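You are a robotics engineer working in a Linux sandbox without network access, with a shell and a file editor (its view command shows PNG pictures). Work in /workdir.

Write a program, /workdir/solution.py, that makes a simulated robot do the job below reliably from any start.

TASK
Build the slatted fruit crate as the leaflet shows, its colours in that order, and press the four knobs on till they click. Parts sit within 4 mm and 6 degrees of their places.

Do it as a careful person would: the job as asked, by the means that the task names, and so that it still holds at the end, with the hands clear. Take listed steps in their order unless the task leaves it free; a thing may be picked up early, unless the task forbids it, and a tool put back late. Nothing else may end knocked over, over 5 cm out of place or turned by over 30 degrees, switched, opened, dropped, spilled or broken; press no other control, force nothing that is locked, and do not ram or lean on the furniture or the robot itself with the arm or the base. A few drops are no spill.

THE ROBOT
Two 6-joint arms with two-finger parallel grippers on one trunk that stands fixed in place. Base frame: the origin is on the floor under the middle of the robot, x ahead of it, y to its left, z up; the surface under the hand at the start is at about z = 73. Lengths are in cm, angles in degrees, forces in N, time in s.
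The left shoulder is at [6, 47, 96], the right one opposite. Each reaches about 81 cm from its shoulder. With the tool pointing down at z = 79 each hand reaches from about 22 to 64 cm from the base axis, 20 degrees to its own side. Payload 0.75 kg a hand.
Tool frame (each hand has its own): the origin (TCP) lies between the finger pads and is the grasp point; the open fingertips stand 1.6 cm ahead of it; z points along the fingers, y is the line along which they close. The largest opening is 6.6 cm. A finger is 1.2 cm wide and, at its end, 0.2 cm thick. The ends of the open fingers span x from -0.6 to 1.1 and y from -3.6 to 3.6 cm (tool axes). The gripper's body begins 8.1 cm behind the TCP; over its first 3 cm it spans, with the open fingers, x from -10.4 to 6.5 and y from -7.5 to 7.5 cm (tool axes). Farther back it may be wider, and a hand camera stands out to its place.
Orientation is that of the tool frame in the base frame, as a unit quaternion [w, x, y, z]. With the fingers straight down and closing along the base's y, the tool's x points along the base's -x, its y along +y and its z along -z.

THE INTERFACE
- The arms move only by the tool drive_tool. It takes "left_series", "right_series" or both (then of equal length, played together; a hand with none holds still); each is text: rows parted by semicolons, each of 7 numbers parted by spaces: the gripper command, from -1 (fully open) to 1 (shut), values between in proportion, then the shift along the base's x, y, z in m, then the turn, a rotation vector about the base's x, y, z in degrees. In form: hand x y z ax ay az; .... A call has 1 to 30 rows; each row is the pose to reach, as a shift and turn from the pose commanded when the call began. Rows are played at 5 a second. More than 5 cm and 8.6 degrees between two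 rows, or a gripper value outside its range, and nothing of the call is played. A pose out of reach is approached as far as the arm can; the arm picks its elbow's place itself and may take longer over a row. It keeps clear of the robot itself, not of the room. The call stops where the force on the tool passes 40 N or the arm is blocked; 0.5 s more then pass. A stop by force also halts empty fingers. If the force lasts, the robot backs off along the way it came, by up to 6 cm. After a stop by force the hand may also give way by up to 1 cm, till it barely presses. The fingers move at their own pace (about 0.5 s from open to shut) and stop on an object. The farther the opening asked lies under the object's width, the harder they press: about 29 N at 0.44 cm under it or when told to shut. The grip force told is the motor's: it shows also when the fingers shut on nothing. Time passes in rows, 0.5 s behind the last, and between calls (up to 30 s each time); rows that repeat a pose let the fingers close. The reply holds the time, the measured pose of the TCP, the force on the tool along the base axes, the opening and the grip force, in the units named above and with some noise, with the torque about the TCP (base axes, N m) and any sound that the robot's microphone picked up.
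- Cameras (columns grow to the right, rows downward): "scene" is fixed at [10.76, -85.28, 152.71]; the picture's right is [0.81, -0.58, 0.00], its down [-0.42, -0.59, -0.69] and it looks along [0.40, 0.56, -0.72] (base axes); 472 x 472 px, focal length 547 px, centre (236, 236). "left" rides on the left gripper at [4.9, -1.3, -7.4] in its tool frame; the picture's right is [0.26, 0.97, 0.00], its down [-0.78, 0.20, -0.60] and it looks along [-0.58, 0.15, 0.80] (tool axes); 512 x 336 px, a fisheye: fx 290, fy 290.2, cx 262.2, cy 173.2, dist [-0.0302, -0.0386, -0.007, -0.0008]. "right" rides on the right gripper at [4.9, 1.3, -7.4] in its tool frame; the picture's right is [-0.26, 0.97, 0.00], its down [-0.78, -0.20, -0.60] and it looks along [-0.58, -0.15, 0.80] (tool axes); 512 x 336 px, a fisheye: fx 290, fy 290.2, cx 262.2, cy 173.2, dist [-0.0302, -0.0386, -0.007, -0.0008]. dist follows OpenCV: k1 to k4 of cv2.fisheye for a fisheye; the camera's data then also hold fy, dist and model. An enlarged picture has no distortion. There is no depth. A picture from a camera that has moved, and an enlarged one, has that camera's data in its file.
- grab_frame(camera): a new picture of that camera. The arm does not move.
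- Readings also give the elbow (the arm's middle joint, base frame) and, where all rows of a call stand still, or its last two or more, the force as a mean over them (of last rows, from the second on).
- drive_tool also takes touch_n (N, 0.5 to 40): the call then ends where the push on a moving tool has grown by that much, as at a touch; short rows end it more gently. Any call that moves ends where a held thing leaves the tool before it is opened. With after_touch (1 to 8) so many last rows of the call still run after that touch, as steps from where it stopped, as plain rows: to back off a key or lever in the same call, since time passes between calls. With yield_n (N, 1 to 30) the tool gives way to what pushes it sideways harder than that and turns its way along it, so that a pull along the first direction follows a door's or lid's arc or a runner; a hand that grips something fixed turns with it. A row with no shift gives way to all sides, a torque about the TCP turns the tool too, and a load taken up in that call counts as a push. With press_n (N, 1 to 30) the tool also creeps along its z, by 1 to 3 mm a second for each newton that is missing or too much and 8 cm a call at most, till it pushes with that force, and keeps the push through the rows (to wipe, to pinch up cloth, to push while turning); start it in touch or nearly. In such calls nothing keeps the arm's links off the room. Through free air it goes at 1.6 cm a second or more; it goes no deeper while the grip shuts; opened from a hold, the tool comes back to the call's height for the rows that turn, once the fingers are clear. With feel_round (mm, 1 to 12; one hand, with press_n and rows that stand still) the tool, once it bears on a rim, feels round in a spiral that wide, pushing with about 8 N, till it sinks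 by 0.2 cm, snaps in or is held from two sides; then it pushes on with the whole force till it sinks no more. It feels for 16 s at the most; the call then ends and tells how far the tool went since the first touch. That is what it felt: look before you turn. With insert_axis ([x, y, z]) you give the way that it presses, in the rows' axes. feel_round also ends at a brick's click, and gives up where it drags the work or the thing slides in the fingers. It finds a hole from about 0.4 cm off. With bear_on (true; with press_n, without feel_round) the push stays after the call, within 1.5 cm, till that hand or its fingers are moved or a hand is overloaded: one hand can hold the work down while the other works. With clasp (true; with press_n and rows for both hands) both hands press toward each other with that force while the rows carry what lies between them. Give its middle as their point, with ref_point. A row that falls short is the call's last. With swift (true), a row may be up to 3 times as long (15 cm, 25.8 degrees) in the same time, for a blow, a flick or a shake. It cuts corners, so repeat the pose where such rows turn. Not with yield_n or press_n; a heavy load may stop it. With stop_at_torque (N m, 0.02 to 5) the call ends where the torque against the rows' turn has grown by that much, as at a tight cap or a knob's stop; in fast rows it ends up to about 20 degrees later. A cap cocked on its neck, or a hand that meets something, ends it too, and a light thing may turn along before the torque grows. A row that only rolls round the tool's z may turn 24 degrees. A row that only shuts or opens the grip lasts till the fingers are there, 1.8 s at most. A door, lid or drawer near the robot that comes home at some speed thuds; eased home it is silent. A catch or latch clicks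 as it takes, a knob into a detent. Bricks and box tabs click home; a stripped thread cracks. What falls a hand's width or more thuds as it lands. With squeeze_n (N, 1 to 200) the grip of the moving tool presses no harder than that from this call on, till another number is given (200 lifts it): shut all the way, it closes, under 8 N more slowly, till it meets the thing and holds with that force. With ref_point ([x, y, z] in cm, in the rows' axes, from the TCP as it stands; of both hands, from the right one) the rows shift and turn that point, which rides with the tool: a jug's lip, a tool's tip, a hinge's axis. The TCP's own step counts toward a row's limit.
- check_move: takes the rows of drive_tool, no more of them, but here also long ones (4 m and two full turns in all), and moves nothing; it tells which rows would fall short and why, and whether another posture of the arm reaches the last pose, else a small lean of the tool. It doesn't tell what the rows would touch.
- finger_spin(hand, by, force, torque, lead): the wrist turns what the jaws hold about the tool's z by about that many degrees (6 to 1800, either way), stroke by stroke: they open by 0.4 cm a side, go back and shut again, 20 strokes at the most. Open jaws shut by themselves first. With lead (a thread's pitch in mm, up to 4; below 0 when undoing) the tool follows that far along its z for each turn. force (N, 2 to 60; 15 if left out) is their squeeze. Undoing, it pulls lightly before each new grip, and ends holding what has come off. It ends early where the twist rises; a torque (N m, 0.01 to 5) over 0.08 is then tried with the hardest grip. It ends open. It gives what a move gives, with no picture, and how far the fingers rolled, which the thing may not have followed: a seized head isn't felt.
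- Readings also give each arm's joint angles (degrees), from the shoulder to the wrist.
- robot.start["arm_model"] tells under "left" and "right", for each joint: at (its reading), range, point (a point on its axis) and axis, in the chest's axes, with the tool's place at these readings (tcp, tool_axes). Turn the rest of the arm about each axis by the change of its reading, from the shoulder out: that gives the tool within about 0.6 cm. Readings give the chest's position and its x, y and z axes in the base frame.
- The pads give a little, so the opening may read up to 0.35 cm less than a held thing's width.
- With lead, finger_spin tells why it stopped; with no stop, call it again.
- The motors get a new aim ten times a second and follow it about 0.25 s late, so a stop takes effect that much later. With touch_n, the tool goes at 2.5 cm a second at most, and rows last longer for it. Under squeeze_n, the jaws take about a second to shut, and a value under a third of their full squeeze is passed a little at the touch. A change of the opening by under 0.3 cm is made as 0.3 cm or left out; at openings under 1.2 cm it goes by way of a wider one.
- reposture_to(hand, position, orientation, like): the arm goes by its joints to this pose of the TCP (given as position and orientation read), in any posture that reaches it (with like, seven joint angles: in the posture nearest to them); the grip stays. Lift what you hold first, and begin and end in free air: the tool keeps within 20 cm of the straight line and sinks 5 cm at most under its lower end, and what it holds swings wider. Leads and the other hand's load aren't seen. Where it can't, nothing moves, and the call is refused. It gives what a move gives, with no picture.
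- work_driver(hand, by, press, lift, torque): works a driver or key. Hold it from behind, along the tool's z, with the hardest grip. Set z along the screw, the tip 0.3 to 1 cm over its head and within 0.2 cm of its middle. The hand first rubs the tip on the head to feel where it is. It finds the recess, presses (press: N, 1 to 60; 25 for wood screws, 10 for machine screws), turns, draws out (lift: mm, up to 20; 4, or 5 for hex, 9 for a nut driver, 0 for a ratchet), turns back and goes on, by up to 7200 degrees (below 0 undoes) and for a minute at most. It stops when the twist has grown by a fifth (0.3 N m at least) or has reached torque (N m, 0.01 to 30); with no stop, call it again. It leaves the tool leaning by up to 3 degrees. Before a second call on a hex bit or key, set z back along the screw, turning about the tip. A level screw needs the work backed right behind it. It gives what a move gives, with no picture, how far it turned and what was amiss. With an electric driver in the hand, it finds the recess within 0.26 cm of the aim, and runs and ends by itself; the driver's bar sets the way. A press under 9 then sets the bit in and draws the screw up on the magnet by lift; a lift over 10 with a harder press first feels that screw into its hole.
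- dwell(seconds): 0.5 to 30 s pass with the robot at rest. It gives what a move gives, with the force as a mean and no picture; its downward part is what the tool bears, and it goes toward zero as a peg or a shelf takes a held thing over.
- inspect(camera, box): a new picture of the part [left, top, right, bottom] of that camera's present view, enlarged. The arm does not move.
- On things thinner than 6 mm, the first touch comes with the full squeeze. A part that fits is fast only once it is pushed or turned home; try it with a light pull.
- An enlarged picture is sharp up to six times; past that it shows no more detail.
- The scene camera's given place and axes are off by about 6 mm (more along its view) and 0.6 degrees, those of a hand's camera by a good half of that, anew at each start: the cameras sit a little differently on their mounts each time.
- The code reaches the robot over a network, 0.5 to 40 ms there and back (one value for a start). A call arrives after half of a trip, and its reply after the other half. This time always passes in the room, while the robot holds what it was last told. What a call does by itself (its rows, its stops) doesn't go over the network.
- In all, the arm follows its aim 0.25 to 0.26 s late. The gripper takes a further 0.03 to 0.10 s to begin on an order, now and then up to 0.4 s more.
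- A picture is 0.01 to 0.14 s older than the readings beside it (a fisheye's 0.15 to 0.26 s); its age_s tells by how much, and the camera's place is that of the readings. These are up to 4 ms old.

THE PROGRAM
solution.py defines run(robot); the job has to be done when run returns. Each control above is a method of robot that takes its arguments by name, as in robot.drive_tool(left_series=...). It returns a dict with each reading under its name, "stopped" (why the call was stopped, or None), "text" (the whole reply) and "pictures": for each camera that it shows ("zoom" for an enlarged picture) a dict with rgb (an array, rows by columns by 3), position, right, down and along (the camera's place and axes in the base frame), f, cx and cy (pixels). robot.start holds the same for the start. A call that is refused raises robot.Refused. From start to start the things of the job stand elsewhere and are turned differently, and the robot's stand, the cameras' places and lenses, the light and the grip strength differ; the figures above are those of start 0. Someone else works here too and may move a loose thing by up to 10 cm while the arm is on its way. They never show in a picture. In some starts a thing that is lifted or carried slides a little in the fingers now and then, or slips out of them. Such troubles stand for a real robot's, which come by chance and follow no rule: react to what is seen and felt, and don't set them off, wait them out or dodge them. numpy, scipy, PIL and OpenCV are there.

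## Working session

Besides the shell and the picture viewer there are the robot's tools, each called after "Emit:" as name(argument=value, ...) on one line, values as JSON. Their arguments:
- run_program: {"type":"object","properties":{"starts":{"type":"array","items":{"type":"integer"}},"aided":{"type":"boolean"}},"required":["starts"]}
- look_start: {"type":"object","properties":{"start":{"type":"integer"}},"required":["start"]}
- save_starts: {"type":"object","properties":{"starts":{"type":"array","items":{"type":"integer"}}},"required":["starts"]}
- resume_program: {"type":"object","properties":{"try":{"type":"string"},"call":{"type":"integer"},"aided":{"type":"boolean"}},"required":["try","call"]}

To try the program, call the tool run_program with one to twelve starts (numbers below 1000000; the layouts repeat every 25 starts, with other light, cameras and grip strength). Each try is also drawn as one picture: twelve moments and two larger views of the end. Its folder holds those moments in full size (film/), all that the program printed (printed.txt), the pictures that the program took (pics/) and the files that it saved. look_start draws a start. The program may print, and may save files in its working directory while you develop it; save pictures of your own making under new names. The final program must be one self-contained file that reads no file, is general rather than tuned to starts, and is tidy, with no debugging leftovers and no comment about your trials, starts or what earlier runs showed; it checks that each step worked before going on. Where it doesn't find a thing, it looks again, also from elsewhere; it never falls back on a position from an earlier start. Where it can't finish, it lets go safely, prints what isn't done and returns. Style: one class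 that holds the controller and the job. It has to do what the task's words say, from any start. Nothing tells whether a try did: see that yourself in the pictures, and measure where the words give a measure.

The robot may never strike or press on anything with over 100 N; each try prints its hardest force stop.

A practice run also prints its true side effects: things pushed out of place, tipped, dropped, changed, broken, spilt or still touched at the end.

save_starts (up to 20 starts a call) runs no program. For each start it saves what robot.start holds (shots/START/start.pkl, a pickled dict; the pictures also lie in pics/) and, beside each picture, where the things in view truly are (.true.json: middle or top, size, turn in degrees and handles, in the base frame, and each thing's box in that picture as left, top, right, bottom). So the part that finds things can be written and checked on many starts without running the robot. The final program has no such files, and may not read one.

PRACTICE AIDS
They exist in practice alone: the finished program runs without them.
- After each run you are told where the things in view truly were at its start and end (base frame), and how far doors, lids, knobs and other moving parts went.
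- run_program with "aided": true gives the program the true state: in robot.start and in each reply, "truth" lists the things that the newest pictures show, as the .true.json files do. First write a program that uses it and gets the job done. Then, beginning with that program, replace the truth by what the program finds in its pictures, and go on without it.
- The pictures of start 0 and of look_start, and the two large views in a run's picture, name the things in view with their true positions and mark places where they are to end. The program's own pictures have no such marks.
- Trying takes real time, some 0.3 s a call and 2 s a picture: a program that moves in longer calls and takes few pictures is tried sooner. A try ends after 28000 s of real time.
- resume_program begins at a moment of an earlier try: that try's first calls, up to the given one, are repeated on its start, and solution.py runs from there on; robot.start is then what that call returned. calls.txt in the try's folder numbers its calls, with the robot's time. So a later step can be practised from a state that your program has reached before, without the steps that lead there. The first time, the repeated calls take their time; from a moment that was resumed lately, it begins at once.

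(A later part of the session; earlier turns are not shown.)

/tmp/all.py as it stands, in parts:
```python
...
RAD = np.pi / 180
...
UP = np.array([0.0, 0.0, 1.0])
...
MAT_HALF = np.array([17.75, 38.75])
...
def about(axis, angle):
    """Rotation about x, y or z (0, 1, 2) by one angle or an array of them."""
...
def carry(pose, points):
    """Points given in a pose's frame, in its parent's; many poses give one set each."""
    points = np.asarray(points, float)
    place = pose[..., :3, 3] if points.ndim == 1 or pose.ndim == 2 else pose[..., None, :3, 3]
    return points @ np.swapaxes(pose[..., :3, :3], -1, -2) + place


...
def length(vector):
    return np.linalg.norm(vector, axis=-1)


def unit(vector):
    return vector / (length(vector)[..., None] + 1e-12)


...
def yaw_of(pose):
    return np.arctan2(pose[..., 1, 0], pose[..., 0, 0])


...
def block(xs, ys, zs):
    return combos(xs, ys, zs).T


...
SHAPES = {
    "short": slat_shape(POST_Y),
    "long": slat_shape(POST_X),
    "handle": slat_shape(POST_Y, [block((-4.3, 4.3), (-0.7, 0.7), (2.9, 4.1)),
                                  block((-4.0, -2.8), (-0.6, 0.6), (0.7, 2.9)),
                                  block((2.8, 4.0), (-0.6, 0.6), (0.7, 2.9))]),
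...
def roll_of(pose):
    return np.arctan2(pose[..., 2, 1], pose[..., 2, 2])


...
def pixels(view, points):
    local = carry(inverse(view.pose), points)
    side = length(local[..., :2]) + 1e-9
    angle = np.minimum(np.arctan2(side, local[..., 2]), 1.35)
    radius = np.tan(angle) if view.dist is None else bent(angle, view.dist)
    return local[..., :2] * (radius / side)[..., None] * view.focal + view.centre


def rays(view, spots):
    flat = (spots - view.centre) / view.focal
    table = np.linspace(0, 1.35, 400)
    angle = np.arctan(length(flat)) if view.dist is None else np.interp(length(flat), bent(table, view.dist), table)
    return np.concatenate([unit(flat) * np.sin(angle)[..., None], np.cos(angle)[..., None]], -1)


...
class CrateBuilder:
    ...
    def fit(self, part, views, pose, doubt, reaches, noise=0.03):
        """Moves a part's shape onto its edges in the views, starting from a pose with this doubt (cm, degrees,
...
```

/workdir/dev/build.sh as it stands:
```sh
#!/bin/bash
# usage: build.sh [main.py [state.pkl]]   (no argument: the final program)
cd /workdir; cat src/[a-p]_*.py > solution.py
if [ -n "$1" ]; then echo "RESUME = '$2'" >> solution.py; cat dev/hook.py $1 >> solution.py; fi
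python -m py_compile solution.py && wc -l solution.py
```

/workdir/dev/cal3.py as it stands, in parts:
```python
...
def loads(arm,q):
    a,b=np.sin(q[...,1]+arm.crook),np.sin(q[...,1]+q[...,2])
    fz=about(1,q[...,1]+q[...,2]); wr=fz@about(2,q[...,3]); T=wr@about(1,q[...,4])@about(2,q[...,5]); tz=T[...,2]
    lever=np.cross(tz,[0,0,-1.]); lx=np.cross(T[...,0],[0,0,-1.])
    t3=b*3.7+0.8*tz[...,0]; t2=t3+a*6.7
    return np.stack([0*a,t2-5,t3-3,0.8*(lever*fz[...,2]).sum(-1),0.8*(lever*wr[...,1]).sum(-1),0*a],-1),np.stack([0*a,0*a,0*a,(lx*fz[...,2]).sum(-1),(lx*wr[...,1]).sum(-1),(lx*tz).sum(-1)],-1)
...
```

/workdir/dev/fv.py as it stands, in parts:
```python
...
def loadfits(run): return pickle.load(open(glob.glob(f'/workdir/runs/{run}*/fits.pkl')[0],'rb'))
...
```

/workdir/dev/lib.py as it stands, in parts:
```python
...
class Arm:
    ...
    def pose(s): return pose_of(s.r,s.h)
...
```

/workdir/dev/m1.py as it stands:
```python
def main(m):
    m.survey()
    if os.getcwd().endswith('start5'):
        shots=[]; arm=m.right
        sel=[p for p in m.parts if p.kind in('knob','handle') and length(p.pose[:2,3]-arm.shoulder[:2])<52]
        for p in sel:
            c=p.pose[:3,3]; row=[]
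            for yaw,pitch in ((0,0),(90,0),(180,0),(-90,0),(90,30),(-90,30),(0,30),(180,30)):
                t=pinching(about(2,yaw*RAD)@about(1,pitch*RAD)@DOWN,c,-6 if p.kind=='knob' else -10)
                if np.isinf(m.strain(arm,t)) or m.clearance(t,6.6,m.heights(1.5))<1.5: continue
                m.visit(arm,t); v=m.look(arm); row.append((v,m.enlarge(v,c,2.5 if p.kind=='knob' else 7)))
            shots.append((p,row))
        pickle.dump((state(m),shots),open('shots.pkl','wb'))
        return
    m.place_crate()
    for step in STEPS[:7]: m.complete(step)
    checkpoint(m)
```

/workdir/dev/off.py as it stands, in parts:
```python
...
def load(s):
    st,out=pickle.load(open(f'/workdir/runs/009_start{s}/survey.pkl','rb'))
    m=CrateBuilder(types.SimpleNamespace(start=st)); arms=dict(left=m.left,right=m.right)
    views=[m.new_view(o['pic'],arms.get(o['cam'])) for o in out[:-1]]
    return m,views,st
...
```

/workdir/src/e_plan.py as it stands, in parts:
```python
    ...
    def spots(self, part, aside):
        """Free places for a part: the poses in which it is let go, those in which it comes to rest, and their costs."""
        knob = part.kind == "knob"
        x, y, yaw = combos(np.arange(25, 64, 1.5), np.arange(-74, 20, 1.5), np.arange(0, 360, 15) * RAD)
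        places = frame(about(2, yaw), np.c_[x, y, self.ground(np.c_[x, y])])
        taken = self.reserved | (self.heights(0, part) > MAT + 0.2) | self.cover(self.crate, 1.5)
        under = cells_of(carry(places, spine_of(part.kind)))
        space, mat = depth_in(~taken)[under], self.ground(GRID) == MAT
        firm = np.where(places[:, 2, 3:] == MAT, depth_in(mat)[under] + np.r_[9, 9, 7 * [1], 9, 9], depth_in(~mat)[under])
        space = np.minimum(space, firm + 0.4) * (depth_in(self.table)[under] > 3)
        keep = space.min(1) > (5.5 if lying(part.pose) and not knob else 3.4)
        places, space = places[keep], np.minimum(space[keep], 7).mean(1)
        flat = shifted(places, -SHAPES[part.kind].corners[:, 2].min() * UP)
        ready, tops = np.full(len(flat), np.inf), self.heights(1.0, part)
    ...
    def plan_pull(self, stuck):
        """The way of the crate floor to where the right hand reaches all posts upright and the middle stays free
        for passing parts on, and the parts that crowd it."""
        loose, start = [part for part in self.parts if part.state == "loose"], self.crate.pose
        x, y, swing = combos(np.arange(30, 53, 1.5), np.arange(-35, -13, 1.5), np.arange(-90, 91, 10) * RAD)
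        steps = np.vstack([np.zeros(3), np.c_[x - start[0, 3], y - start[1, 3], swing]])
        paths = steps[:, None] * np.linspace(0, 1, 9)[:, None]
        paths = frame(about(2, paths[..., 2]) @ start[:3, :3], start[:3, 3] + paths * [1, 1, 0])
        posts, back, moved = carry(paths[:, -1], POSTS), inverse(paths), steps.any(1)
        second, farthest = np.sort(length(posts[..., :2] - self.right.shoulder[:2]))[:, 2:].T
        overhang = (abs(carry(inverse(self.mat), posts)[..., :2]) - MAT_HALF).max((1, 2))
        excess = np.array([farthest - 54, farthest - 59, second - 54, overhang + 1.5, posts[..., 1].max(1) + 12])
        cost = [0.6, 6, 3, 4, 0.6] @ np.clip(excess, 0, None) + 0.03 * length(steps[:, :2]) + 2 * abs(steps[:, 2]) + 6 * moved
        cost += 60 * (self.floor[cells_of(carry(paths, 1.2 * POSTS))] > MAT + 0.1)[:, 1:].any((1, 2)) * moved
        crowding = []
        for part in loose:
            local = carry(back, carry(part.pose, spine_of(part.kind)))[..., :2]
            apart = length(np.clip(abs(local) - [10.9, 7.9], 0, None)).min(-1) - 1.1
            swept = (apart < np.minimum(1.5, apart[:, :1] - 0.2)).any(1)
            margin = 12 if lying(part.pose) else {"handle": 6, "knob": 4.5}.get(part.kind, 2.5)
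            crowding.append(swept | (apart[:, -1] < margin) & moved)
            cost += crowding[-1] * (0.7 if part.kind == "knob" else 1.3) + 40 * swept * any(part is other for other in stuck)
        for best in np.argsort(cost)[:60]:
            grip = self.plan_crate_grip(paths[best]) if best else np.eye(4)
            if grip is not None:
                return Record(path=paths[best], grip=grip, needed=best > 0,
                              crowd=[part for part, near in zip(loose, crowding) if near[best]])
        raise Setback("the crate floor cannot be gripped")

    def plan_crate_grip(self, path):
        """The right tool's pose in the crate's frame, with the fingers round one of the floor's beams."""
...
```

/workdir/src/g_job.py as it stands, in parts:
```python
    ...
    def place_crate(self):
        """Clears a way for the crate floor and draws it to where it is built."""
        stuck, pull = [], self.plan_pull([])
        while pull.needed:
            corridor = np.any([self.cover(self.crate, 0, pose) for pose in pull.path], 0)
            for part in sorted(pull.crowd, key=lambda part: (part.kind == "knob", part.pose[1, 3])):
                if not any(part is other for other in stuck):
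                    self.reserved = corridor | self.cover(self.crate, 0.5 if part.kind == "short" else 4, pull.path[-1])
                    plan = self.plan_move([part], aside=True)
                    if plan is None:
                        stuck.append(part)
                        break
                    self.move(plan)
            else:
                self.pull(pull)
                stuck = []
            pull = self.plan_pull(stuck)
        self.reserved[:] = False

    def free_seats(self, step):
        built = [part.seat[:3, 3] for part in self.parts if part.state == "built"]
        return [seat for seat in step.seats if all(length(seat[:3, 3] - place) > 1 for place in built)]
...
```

```bash
cd /workdir && kill -- -$(cat /tmp/bash_jobs.1000/31ff6f8f4fb2/pid); python - <<'E'
p='src/e_plan.py'; s=open(p).read()
s=s.replace("grip = self.plan_crate_grip(paths[best]) if best else np.eye(4)","grip = self.plan_crate_grip(paths[best]) if moved[best] else np.eye(4)").replace("needed=best > 0,","needed=moved[best],")
open(p,'w').write(s)
p='src/g_job.py'; s=open(p).read()
s=s.replace('''        stuck, pull = [], self.plan_pull([])
        while pull.needed:
''','''        stuck = []
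        for _ in range(6):
            pull = self.plan_pull(stuck)
            if not pull.needed:
                break
''').replace('''            pull = self.plan_pull(stuck)
        self.reserved''','''        self.reserved''')
open(p,'w').write(s)
E
dev/build.sh dev/m1.py; cat src/g_job.py | head -24
```

```text
1341 solution.py
    # The job

    def place_crate(self):
        """Clears a way for the crate floor and draws it to where it is built."""
        stuck = []
        for _ in range(6):
            pull = self.plan_pull(stuck)
            if not pull.needed:
                break
            corridor = np.any([self.cover(self.crate, 0, pose) for pose in pull.path], 0)
            for part in sorted(pull.crowd, key=lambda part: (part.kind == "knob", part.pose[1, 3])):
                if not any(part is other for other in stuck):
                    self.reserved = corridor | self.cover(self.crate, 0.5 if part.kind == "short" else 4, pull.path[-1])
                    plan = self.plan_move([part], aside=True)
                    if plan is None:
                        stuck.append(part)
                        break
                    self.move(plan)
            else:
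                self.pull(pull)
                stuck = []
        self.reserved[:] = False

    def free_seats(self, step):
```

Emit:
run_program(starts=[2,5,9])

```text
start 2: the program ran to its end; ended at 271 s after 229 calls; force stops 0; side effects: crate board is still touched; picture: runs/012_start2/film.png
truly, at the start (base frame, cm): crate floor middle [46.7, -15.0, 80.5], turned -90.0 degrees; short slat middle [33.3, -31.8, 74.6], turned 0.0 degrees; short slat middle [33.3, -37.4, 74.6], turned 0.0 degrees; long blue slat middle [56.2, 11.3, 74.6], turned -90.0 degrees; long blue slat middle [39.4, 11.2, 74.6], turned -90.0 degrees; short slat middle [33.3, -43.0, 74.6], turned 0.0 degrees; short slat middle [33.3, -48.6, 74.6], turned 0.0 degrees; long yellow slat middle [43.8, 19.1, 74.6], turned -94.0 degrees; long yellow slat middle [28.2, 11.2, 74.6], turned -90.0 degrees; short slat middle [35.1, -56.2, 73.7], turned -5.0 degrees; short slat middle [63.2, -14.2, 73.7], turned 88.0 degrees; long pink slat middle [50.6, 11.2, 74.6], turned -90.0 degrees; long pink slat middle [33.8, 11.2, 74.6], turned -90.0 degrees; handle slat middle [51.3, -42.9, 76.3], turned 0.0 degrees; handle slat middle [55.2, -51.5, 76.3], turned 148.0 degrees; crate knob middle [36.1, -25.2, 75.0], turned 162.0 degrees
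truly, at the end (base frame, cm): crate floor middle [38.9, -21.1, 80.5], turned -91.0 degrees; short slat middle [38.7, -30.8, 76.7], turned -1.0 degrees; short slat middle [33.3, -37.4, 74.6], turned 0.0 degrees; long blue slat middle [56.2, 11.3, 74.6], turned -90.0 degrees; long blue slat middle [39.4, 11.2, 74.6], turned -90.0 degrees; short slat middle [33.3, -43.0, 74.6], turned 0.0 degrees; short slat middle [33.4, -48.6, 74.6], turned 0.0 degrees; long yellow slat middle [43.9, 19.2, 74.6], turned -94.0 degrees; long yellow slat middle [28.2, 11.2, 74.6], turned -90.0 degrees; short slat middle [35.1, -56.2, 73.7], turned -5.0 degrees; short slat middle [63.2, -14.2, 73.7], turned 88.0 degrees; long pink slat middle [50.6, 11.3, 74.6], turned -90.0 degrees; long pink slat middle [33.8, 11.2, 74.6], turned -90.0 degrees; handle slat middle [51.3, -42.9, 76.3], turned 0.0 degrees; handle slat middle [55.3, -51.5, 76.3], turned 148.0 degrees; crate knob middle [46.2, -60.6, 74.1], turned -78.0 degrees
FAILED [229 t271] Setback('the fingers did not get round the wood short part')
built 1 [229 t271] real 263

start 5: the program ran to its end; ended at 232 s after 166 calls; force stops 0; side effects: none; picture: runs/012_start5/film.png
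truly, at the start (base frame, cm): crate floor middle [62.8, -11.9, 80.5], turned 87.0 degrees; short slat middle [47.1, -19.2, 74.6], turned -107.0 degrees; short slat middle [42.5, -32.6, 74.6], turned 0.0 degrees; long blue slat middle [65.5, 16.0, 74.6], turned -90.0 degrees; long blue slat middle [48.7, 16.0, 74.6], turned -90.0 degrees; short slat middle [42.5, -38.2, 74.6], turned 0.0 degrees; short slat middle [42.5, -43.8, 74.6], turned 0.0 degrees; long yellow slat middle [54.3, 16.0, 74.6], turned -90.0 degrees; long yellow slat middle [37.5, 16.0, 74.6], turned -90.0 degrees; short slat middle [60.5, -27.0, 74.6], turned 0.0 degrees; short slat middle [63.3, -34.4, 74.6], turned -159.0 degrees; long pink slat middle [59.9, 16.0, 74.6], turned -90.0 degrees; long pink slat middle [43.1, 16.0, 74.6], turned -90.0 degrees; handle slat middle [41.0, -55.5, 74.0], turned -10.0 degrees; handle slat middle [61.1, -51.1, 76.0], turned 20.0 degrees; crate knob middle [31.8, 22.2, 74.1], turned -90.0 degrees
truly, at the end (base frame, cm): crate floor middle [62.8, -11.9, 80.5], turned 87.0 degrees; short slat middle [47.1, -19.2, 74.6], turned -107.0 degrees; short slat middle [42.5, -32.6, 74.6], turned 0.0 degrees; long blue slat middle [65.5, 16.0, 74.6], turned -90.0 degrees; long blue slat middle [48.7, 16.0, 74.6], turned -90.0 degrees; short slat middle [42.5, -38.2, 74.6], turned 0.0 degrees; short slat middle [42.5, -43.8, 74.6], turned 0.0 degrees; long yellow slat middle [54.3, 16.0, 74.6], turned -90.0 degrees; long yellow slat middle [37.5, 16.0, 74.6], turned -90.0 degrees; short slat middle [60.5, -27.0, 74.6], turned 0.0 degrees; short slat middle [63.3, -34.4, 74.6], turned -159.0 degrees; long pink slat middle [59.9, 16.0, 74.6], turned -90.0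 degrees; long pink slat middle [43.1, 16.0, 74.6], turned -90.0 degrees; handle slat middle [41.0, -55.5, 74.0], turned -10.0 degrees; handle slat middle [61.1, -51.1, 76.0], turned 20.0 degrees; crate knob middle [31.8, 22.2, 74.1], turned -90.0 degrees
built 0 [166 t232] real 181

start 9: the program ran to its end; ended at 334 s after 295 calls; force stops 0; side effects: none; picture: runs/012_start9/film.png
truly, at the start (base frame, cm): crate floor middle [52.2, -13.6, 80.5], turned -89.0 degrees; short slat middle [39.7, -28.6, 74.6], turned 6.0 degrees; short slat middle [38.9, -36.1, 74.6], turned 1.0 degrees; long blue slat middle [61.1, 20.3, 74.6], turned -82.0 degrees; long blue slat middle [44.6, 12.6, 74.6], turned -89.0 degrees; short slat middle [39.0, -41.7, 74.6], turned 1.0 degrees; short slat middle [38.1, -50.5, 74.6], turned 174.0 degrees; long yellow slat middle [51.1, 16.1, 74.6], turned -89.0 degrees; long yellow slat middle [33.4, 12.4, 74.6], turned -89.0 degrees; short slat middle [63.3, -15.3, 74.6], turned 89.0 degrees; short slat middle [64.6, -54.2, 74.1], turned 2.0 degrees; long pink slat middle [55.8, 12.7, 74.6], turned -89.0 degrees; long pink slat middle [40.2, 6.7, 74.6], turned 94.0 degrees; handle slat middle [63.2, -41.9, 76.3], turned 5.0 degrees; handle slat middle [57.0, -47.1, 76.3], turned 1.0 degrees; crate knob middle [39.8, -15.2, 75.0], turned 53.0 degrees
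truly, at the end (base frame, cm): crate floor middle [39.0, -20.9, 80.5], turned -89.0 degrees; short slat middle [38.8, -11.1, 76.7], turned -179.0 degrees; short slat middle [39.0, -36.1, 74.6], turned 1.0 degrees; long blue slat middle [61.2, 20.3, 74.6], turned -82.0 degrees; long blue slat middle [41.1, 1.0, 74.6], turned -85.0 degrees; short slat middle [39.1, -30.6, 76.7], turned 1.0 degrees; short slat middle [38.1, -50.5, 74.6], turned 174.0 degrees; long yellow slat middle [51.2, 16.1, 74.6], turned -89.0 degrees; long yellow slat middle [33.5, 12.4, 74.6], turned -89.0 degrees; short slat middle [63.4, -15.4, 74.6], turned 89.0 degrees; short slat middle [64.6, -54.2, 74.1], turned 2.0 degrees; long pink slat middle [55.9, 12.7, 74.6], turned -89.0 degrees; long pink slat middle [55.2, -61.2, 73.7], turned 15.0 degrees; handle slat middle [63.2, -42.0, 76.3], turned 4.0 degrees; handle slat middle [57.1, -47.1, 76.3], turned 1.0 degrees; crate knob middle [51.7, -38.9, 75.0], turned 82.0 degrees
FAILED [295 t334] Setback('the right arm stopped: stopped in row 6 (right hand): the held thing left the tool; the commanded pose is now the measured one')
built 2 [295 t334] real 362
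```

```bash
cd /workdir && grep -n -A60 "thread" runs/012_start2/log.txt | cut -d- -f2- | cut -c1-135 | head -60; echo; tail -22 runs/012_start9/log.txt | cut -c1-175
```

```text
9.8  0.   2.7]
     lead z 93.07 err [0.64 0.05 0.95] [ 0.44 -1.45 -0.36] lag [ 0.56 -1.21  0.72 -0.29 -0.44  0.62] F [11.1  5.1 -0.8]
     lead z 91.57 err [-0.15 -0.03  0.4 ] [-0.02 -0.65  0.12] lag [ 0.3   1.34  0.36  0.08 -0.86  0.07] F [1.6 0.  5.4]
   fit#16 short held q 0.94 n 56 d [0.   0.01 0.01 0.19 0.03 0.02]
   fit#17 crate loose q 0.81 n 210 d [-0.07  0.02  0.02 -0.02 -0.01 -0.08]
     lead z 90.68 err [-0.13  0.05 -0.1 ] [-0.19  0.42 -0.  ] lag [-0.19  1.13  0.41  0.05 -1.16 -0.07] F [1.6 0.8 5.8]
     lead z 90.18 err [ 0.09 -0.02 -0.01] [0.16 0.08 0.  ] lag [ 0.02  1.    0.55 -0.16 -1.17  0.26] F [2.7 0.4 4.8]
     lead z 89.88 err [-0.09  0.01 -0.03] [ 0.16  0.08 -0.11] lag [ 0.39  1.1   0.36 -0.61 -1.07  0.53] F [3.3 0.  5.3]
     lead z 89.68 err [-0.01  0.01 -0.04] [-0.18 -0.15  0.24] lag [ 0.24  1.09  0.28 -0.34 -0.93  0.48] F [ 2.3 -0.1  5.1]
   miss [-0.   -0.02 11.75 -0.    0.04 11.79]
     lead z 89.18 err [ 0.07  0.02 -0.01] [-0.29 -0.04  0.01] lag [-0.24  0.9   0.52  0.23 -1.08 -0.07] F [1.8 1.6 5.8]
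     lead z 88.78 err [-0.03 -0.05  0.04] [ 0.05 -0.15  0.13] lag [-0.2   1.1   0.33  0.25 -0.94  0.08] F [1.4 2.  5.2]
     lead z 88.28 err [-0.01  0.   -0.06] [ 0.17  0.31 -0.21] lag [-0.04  0.94  0.42 -0.11 -1.07  0.47] F [1.6 1.4 5.1]
     lead z 87.68 err [-0.06  0.01  0.05] [-0.06  0.08 -0.09] lag [ 0.22  1.02  0.42 -0.33 -1.26  0.29] F [1.5 1.  5.3]
     lead z 87.08 err [ 0.08  0.03 -0.01] [-0.05 -0.03  0.14] lag [-0.14  0.89  0.6  -0.25 -1.3   0.13] F [2.8 1.4 4.4]
   fit#18 short held q 0.95 n 28 d [ 0.01 -0.02 -0.04 -0.82 -0.2   0.07]
   fit#19 crate loose q 0.86 n 180 d [-0.04  0.04  0.01 -0.02 -0.05 -0.14]
   miss [ 0.11 -0.08  9.06  0.11  0.03  9.12]
     lead z 85.69 err [-0.03 -0.03  0.07] [ 0.11 -0.19  0.14] lag [-0.1   1.15  0.38 -0.04 -1.13  0.32] F [2.3 1.5 4.4]
     lead z 84.26 err [-0.07 -0.08 -0.  ] [ 0.01 -0.07 -0.08] lag [-0.05  1.33  0.1  -0.01 -0.96  0.52] F [1.5 1.1 5.1]
     lead z 82.82 err [-0.04 -0.02 -0.01] [-0.1  -0.06 -0.19] lag [ 0.22  1.38 -0.01  0.15 -0.89 -0.09] F [2.7 0.  4.4]
     lead z 81.38 err [-0.01 -0.1  -0.05] [-0.09  0.06  0.05] lag [-0.01  1.34 -0.08  0.23 -0.86  0.01] F [2.1 2.5 4.8]
     lead z 79.95 err [-0.09  0.01  0.05] [ 0.26 -0.05 -0.17] lag [ 0.37  1.57 -0.37 -0.11 -0.65  0.14] F [3.3 1.6 4.6]
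   grip 3.5 3.47 0.1
     lead z 92.12 err [-0.06  0.08 -0.58] [-0.29  0.75  0.27] lag [ 0.25 -1.01 -0.77 -0.45 -0.09  0.59] F [ 0.3 -0.5 -7.6]
   fit#20 crate loose q 0.87 n 230 d [-0.03 -0.05 -0.01 -0.04  0.04 -0.17]
   fit#21 short loose q 0.99 n 30 d [ 0.    0.03 -0.06 -0.04 -0.23  0.08]
   miss [ 0.    0.02 -0.09  0.    0.03 -0.04]
[222 t265] pick right short wood [ 35.17 -56.26  73.71] roll 0 z [ 0.  0. -1.] off 3.0 cost 1.7
     lead z 80.53 err [ 0.35 -0.11  0.62] [ 0.15 -0.69  0.24] lag [ 0.14  1.53  0.17 -1.1  -1.37  1.35] F [ 2.5 -0.3  4.8]
   fit#22 short loose q 0.97 n 83 d [ 0.05 -0.02 -0.01  1.4   0.02 -0.07]
     lead z 78.23 err [-0.04  0.03  0.04] [ 0.2  -0.17  0.1 ] lag [ 0.64  1.71 -0.   -1.6  -1.25  2.27] F [ 3.2 -1.7  4.5]
     lead z 76.83 err [-0.06  0.05 -0.05] [-0.12  0.06  0.1 ] lag [ 0.47  1.68 -0.15 -1.27 -1.11  1.92] F [ 2.3 -1.1  5.4]
     lead z 75.63 err [-0.04 -0.05  0.17] [ 0.11 -0.29 -0.23] lag [ 0.39  2.13 -0.77 -1.74 -1.08  2.37] F [-2.4  1.9 15. ]
     lead z 75.18 err [-0.01 -0.06  0.58] [ 0.11 -0.29 -0.  ] lag [ 0.98  3.42 -0.97 -2.35 -1.91  3.2 ] F [-14.    1.6  34.8]
pick:1098 < build_in:1207 < complete:1249 < main:1340 < run:1320 Setback('the fingers did not get round the wood short part')

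     lead z 79.44 err [ 0.11 -0.22  0.55] [-0.65 -0.31 -0.37] lag [-0.03  0.21 -0.74 -0.02 -0.62 -0.03] F [-13.2  16.3   1.6]
     lead z 77.44 err [ 0.16 -0.24  0.35] [-0.46 -0.34 -0.23] lag [-0.01  0.34  0.13  0.02 -1.05 -0.25] F [ 4.3 -3.8  3.2]
     lead z 76.44 err [-0.14  0.06  0.06] [-0.18 -0.13 -0.11] lag [ 0.06  0.93 -0.92  0.03 -0.36 -0.29] F [ 3.  -3.9  3.8]
     lead z 76.04 err [-0.04  0.06  0.22] [0.14 0.03 0.11] lag [ 0.41  1.21 -1.45 -0.04 -0.25 -0.14] F [-15.   14.4   7.1]
   grip 3.5 3.46 0.1
     lead z 81.77 err [ 0.16  0.23 -1.18] [1.05 0.73 0.01] lag [ 0.17 -2.29 -0.13 -0.19 -0.93 -0.1 ] F [-3.5  3.1 -6.6]
   fit#32 long loose q 0.94 n 77 d [ 0.17 -0.11  0.04 -1.15  0.04 -0.12]
[281 t316] pick right long blue [43.11  5.67 74.64] roll -1 z [ 0.    0.17 -0.98] off -6.2 cost 1.6
     lead z 108.00 err [-0.12 -0.38  1.12] [-1.23 -2.23  0.3 ] lag [ 0.8  -0.91  1.45  0.12 -1.    0.86] F [ 7.4 -2.3  4.6]
     lead z 81.40 err [-0.48 -0.12 -0.63] [-0.61  0.43  0.34] lag [ 0.38  0.49 -0.07 -0.3  -0.87  0.08] F [2.3 3.  4.4]
   fit#33 long loose q 0.66 n 122 d [-0.12 -0.08 -0.02 -0.19 -0.27  0.42]
     lead z 79.10 err [-0.21 -0.07  0.13] [-0.14  0.42  0.06] lag [-0.    0.77 -0.35 -0.53 -1.25  0.12] F [0.7 1.6 4.2]
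     lead z 77.70 err [-0.04 -0.09 -0.24] [-0.12  0.11  0.18] lag [ 0.03  0.63 -0.54 -0.81 -1.11  0.38] F [-4.3 -3.4  2.4]
     lead z 76.50 err [0.26 0.1  0.38] [ 0.56 -0.66  0.07] lag [ 0.12  1.09 -1.18 -0.73 -0.49  0.83] F [1.7 1.9 3.1]
     lead z 76.05 err [-0.08 -0.14 -0.05] [-0.25  0.14 -0.01] lag [ 0.48  1.23 -1.52 -0.42 -0.17  0.8 ] F [ -6.7 -10.5   5.6]
     lead z 75.90 err [-0.04 -0.05  0.1 ] [-0.18  0.07 -0.1 ] lag [ 0.45  1.36 -1.56 -0.3  -0.82  0.6 ] F [-10.1 -14.2   6.9]
   grip 0 2.08 32.9
     lead z 80.02 err [-0.35 -0.2  -1.9 ] [-1.19  1.08 -0.19] lag [ 0.32 -2.32 -1.08 -0.55 -0.4   0.28] F [ 0.5  0.2 -7.4]
   fit#34 long held q 0.91 n 114 d [-0.08 -0.07 -0.04 -0.62 -0.33 -0.61]
[294 t332] thread [ 0.  -6.8  4.1]
   !reply {'stopped in row 6 (right hand)': 'the held thing left the tool; the commanded pose is now the measured one'}
play:404 < lead:417 < travel:439 < visit:449 < thread:1188 < build_in:1208 < complete:1249 < main:1340 < run:1320 Setback('the right arm stopped: stopped in row 6 (right hand)
```

```bash
cd /workdir && cat > /tmp/k.py <<'E'
exec(open('/workdir/dev/off.py').read())
st,shots=pickle.load(open('runs/012_start5/shots.pkl','rb'))
ims=[]
for p,row in shots:
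    print(p.kind,p.pose[:3,3],len(row),[z.rgb.shape for v,z in row][:1])
    r=[cv2.resize(z.rgb,(220,220),interpolation=cv2.INTER_AREA) for v,z in row]; r+=[np.zeros((220,220,3),np.uint8)]*(7-len(r)); ims.append(np.hstack(r[:7]))
cv2.imwrite('/tmp/m.png',np.vstack(ims)[...,::-1])
E
OMP_NUM_THREADS=1 python /tmp/k.py
```

```text
handle [ 40.95 -54.14  74.18] 6 [(512, 512, 3)]
knob [ 39.11 -23.46  74.98] 7 [(512, 512, 3)]
knob [ 31.11 -10.68  74.29] 7 [(512, 512, 3)]
```

View /tmp/m.png

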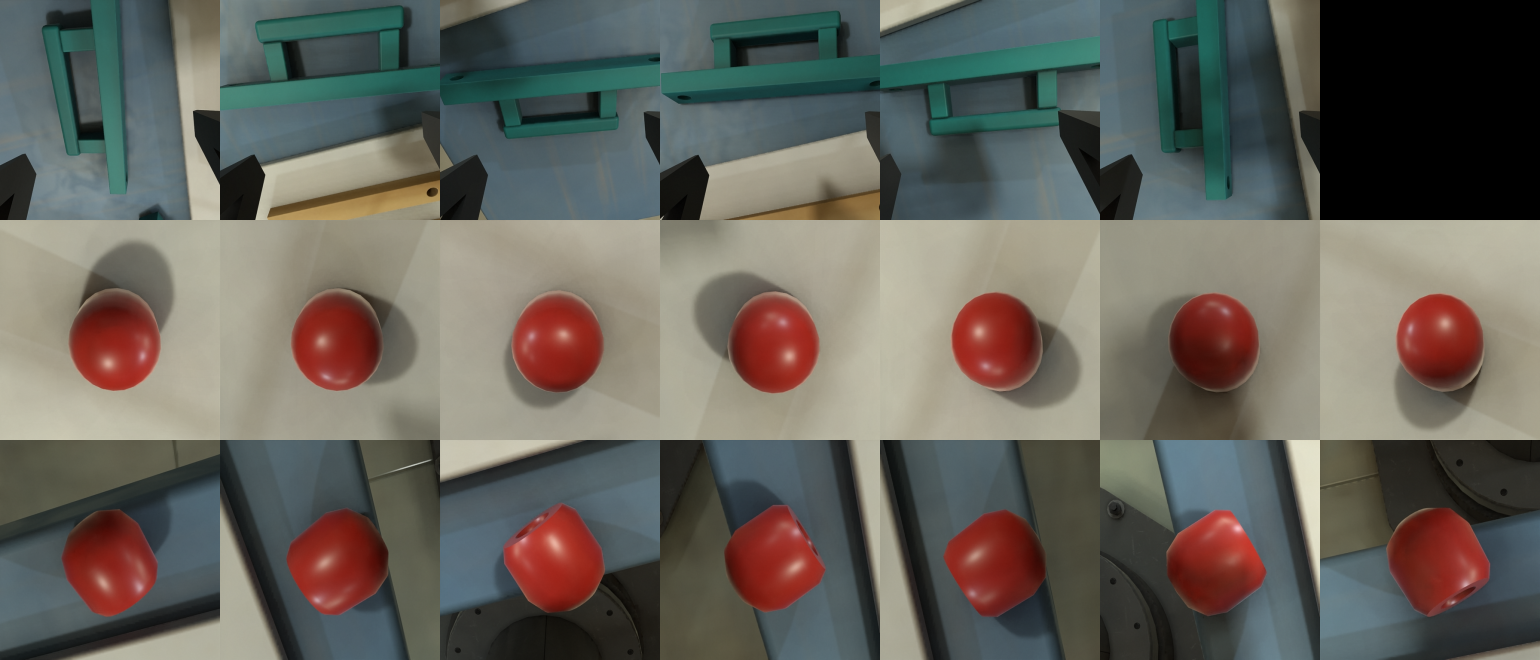

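```bash
cd /workdir && cat > /tmp/k2.py <<'E'
exec(open('/workdir/dev/fv.py').read().split("if __name__")[0])
st,shots=pickle.load(open('runs/012_start5/shots.pkl','rb'))
m=CrateBuilder.__new__(CrateBuilder); m.__dict__=pickle.loads(st)
data=[]
for p,row in shots[1:]:
    for v,z in row:
        c=z.rgb.astype(np.float32); red=(c[...,0]-c[...,1])/(c[...,0]+10)
        mask=np.uint8(cv2.GaussianBlur(red,(0,0),1)>0.22)
        cs=max(cv2.findContours(mask,cv2.RETR_EXTERNAL,cv2.CHAIN_APPROX_NONE)[0],key=len)[:,0].astype(float)
        R=rays(z,cs)@z.pose[:3,:3].T; mid=unit(R.mean(0)); a=unit(np.cross(mid,[1,0,0])); b=np.cross(mid,a)
        N=[]
        for t in np.arange(48)*np.pi/24:
            d=np.cos(t)*a+np.sin(t)*b; k=((R@d)/(R@mid)).max(); N.append(unit(d-k*mid))
        data.append((p is shots[2][0],np.array(N),z.pose[:3,3],a,b))
Z0=np.array([-1.1,-0.5,0.1,0.55,0.9,1.1]); R0=np.array([.9,1.08,1.15,1.05,.7,.2])
def res(x):
    r,zz=x[:6],x[6:12]; out=[]
    for i,(ly,N,eye,a,b) in enumerate(data):
        c=x[15:18] if ly else x[12:15]; ax=about(2,x[18])@about(0,x[19])@UP if ly else UP
        c=c+x[20+2*i]*a+x[21+2*i]*b; nz=N@ax
        out.append((r*np.sqrt(1-nz**2)[:,None]+zz*nz[:,None]).max(1)+N@(c-eye))
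    return np.r_[np.concatenate(out),0.3*x[20:],5*(zz[0]+1.1),0.02*(zz-Z0)]
best=None
for yaw in range(0,360,60):
    r=least_squares(res,np.r_[R0,Z0,shots[1][0].pose[:3,3],shots[2][0].pose[:3,3],yaw*RAD,100*RAD,np.zeros(2*len(data))],loss='soft_l1',f_scale=.02)
    if best is None or r.cost<best.cost: best=r
x=best.x; print(np.c_[x[:6],x[6:12]].T,x[12:18],x[18:20]/RAD,best.fun.std(),abs(x[20:]).max())
p,row=shots[0]; p=[q for q in m.parts if length(q.pose[:3,3]-p.pose[:3,3])<.01][0]
V=[z for v,z in row]; pose,q,n=m.fit(p,V,p.pose,(1,1,1,5,5,5),(.5,.3,.2,.15)); print(q,n,pose[:3,3],roll_of(pose)/RAD)
ims=[]
for z in (V[1],V[3],V[0]):
    im=z.rgb.copy(); im=np.uint8(255*(im/255)**.7)
    for pc in SHAPES['handle'].pieces:
        P=pixels(z,carry(pose,pc))
        for i in range(8):
            for k in (1,2,4):
                if not i&k: cv2.line(im,tuple(np.int32(P[i]*16)),tuple(np.int32(P[i|k]*16)),(255,0,0),1,cv2.LINE_AA,4)
    ims.append(im)
cv2.imwrite('/tmp/m.png',np.hstack(ims)[...,::-1])
E
OMP_NUM_THREADS=1 timeout 300 python /tmp/k2.py
```

```text
[[ 0.88  1.06  1.15  1.13  0.92  0.48]
 [-1.1  -0.83  0.03  0.25  0.78  1.05]] [ 39.11 -23.46  74.99  31.01 -10.69  74.47] [289.05  88.05] 0.01218493067702754 0.12945849475514037
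0.4742881326146629 611 [ 40.81 -54.07  74.21] -98.40096230090182
```

View /tmp/m.png

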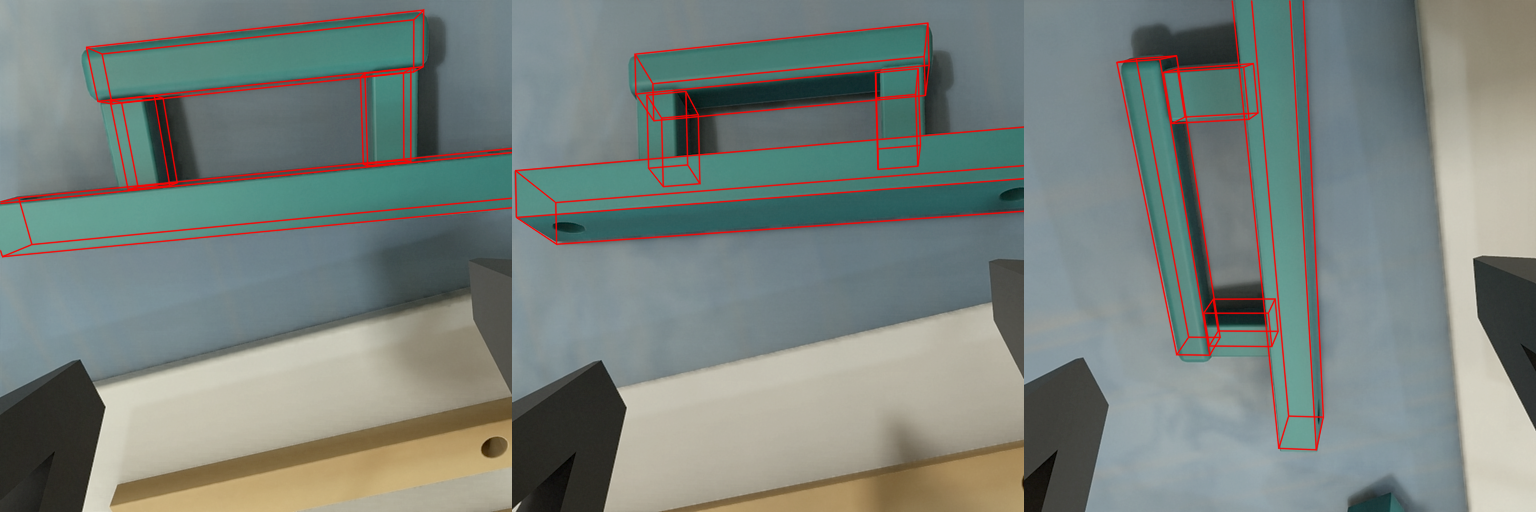

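```bash
cd /workdir && cat > /tmp/k.py <<'E'
exec(open('/workdir/dev/off.py').read())
st,shots=pickle.load(open('runs/012_start5/shots.pkl','rb'))
m=CrateBuilder.__new__(CrateBuilder); m.__dict__=pickle.loads(st)
ims=[]
for v,z in [shots[2][1][i] for i in (1,4,5)]:
    im=np.uint8(255*(v.rgb/255)**.7).copy()
    c=block(*(np.array([-1,1])*h for h in MAT_HALF),[0])[[0,1,3,2,0]]
    for a,b in zip(c,c[1:]):
        for u in pixels(v,carry(m.mat,np.linspace(a,b,60))): cv2.circle(im,tuple(np.int32(u*16)),12,(0,255,0),-1,cv2.LINE_AA,4)
    ims.append(im)
print(m.mat[:2,3],yaw_of(m.mat)/RAD)
cv2.imwrite('/tmp/m.png',np.hstack(ims)[...,::-1])
E
OMP_NUM_THREADS=1 python /tmp/k.py; python - <<'E'
import json,glob
for s in range(12):
    T={}
    for f in glob.glob(f'/workdir/shots/{s}/pics/*.true.json'):
        for t in json.load(open(f))['things']:
            if 'knob' in t['name'] or 'board' in t['name']: T[tuple(t['centre'])]=(t['name'],t['centre'],t['size'],t['tilt'],t['foot_top_z'])
    print(s,[v for v in T.values() if v[3] or 'board' in v[0]])
E
```

```text
[ 51.33 -10.33] 0.0
0 [('crate knob', [25.9, -12.0, 74.2], [2.3, 2.3, 2.2], 112, [72.3, 76.1])]
1 []
2 []
3 []
4 []
5 [('crate knob', [31.8, 22.2, 74.1], [2.3, 2.3, 2.2], 89, [72.7, 75.5])]
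6 []
7 []
8 []
9 []
10 []
11 []
```

View /tmp/m.png

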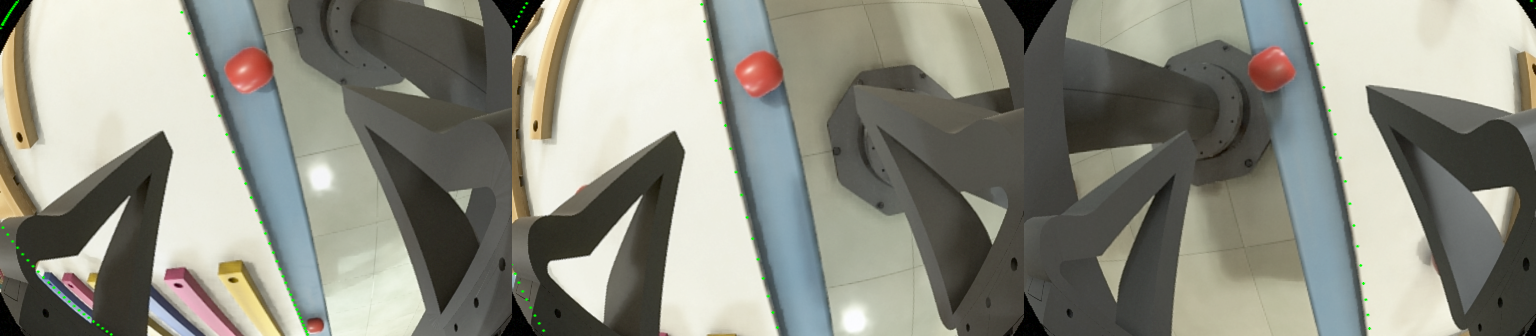

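```bash
cd /workdir && cat > /tmp/k.py <<'E'
exec(open('/workdir/dev/fv.py').read().split("if __name__")[0])
m=CrateBuilder.__new__(CrateBuilder); m.__dict__=pickle.load(open('runs/012_start2/last.pkl','rb'))
F=loadfits('012_start2'); ims=[]
for i in (22,8,12):
    v=F[i]['views'][0]; im=np.uint8(255*(v.rgb/255)**.7).copy()
    c=block(*(np.array([-1,1])*h for h in MAT_HALF),[0])[[0,1,3,2,0]]
    for a,b in zip(c,c[1:]):
        for u in pixels(v,carry(m.mat,np.linspace(a,b,60))): cv2.circle(im,tuple(np.int32(u*16)),12,(0,255,0),-1,cv2.LINE_AA,4)
    ims.append(im)
print(m.mat[:2,3],yaw_of(m.mat)/RAD, carry(m.mat,c))
cv2.imwrite('/tmp/m.png',np.hstack(ims)[...,::-1])
E
OMP_NUM_THREADS=1 python /tmp/k.py
```

```text
[ 42.33 -15.  ] 0.0 [[ 24.58 -53.75  73.9 ]
 [ 24.58  23.75  73.9 ]
 [ 60.08  23.75  73.9 ]
 [ 60.08 -53.75  73.9 ]
 [ 24.58 -53.75  73.9 ]]
```

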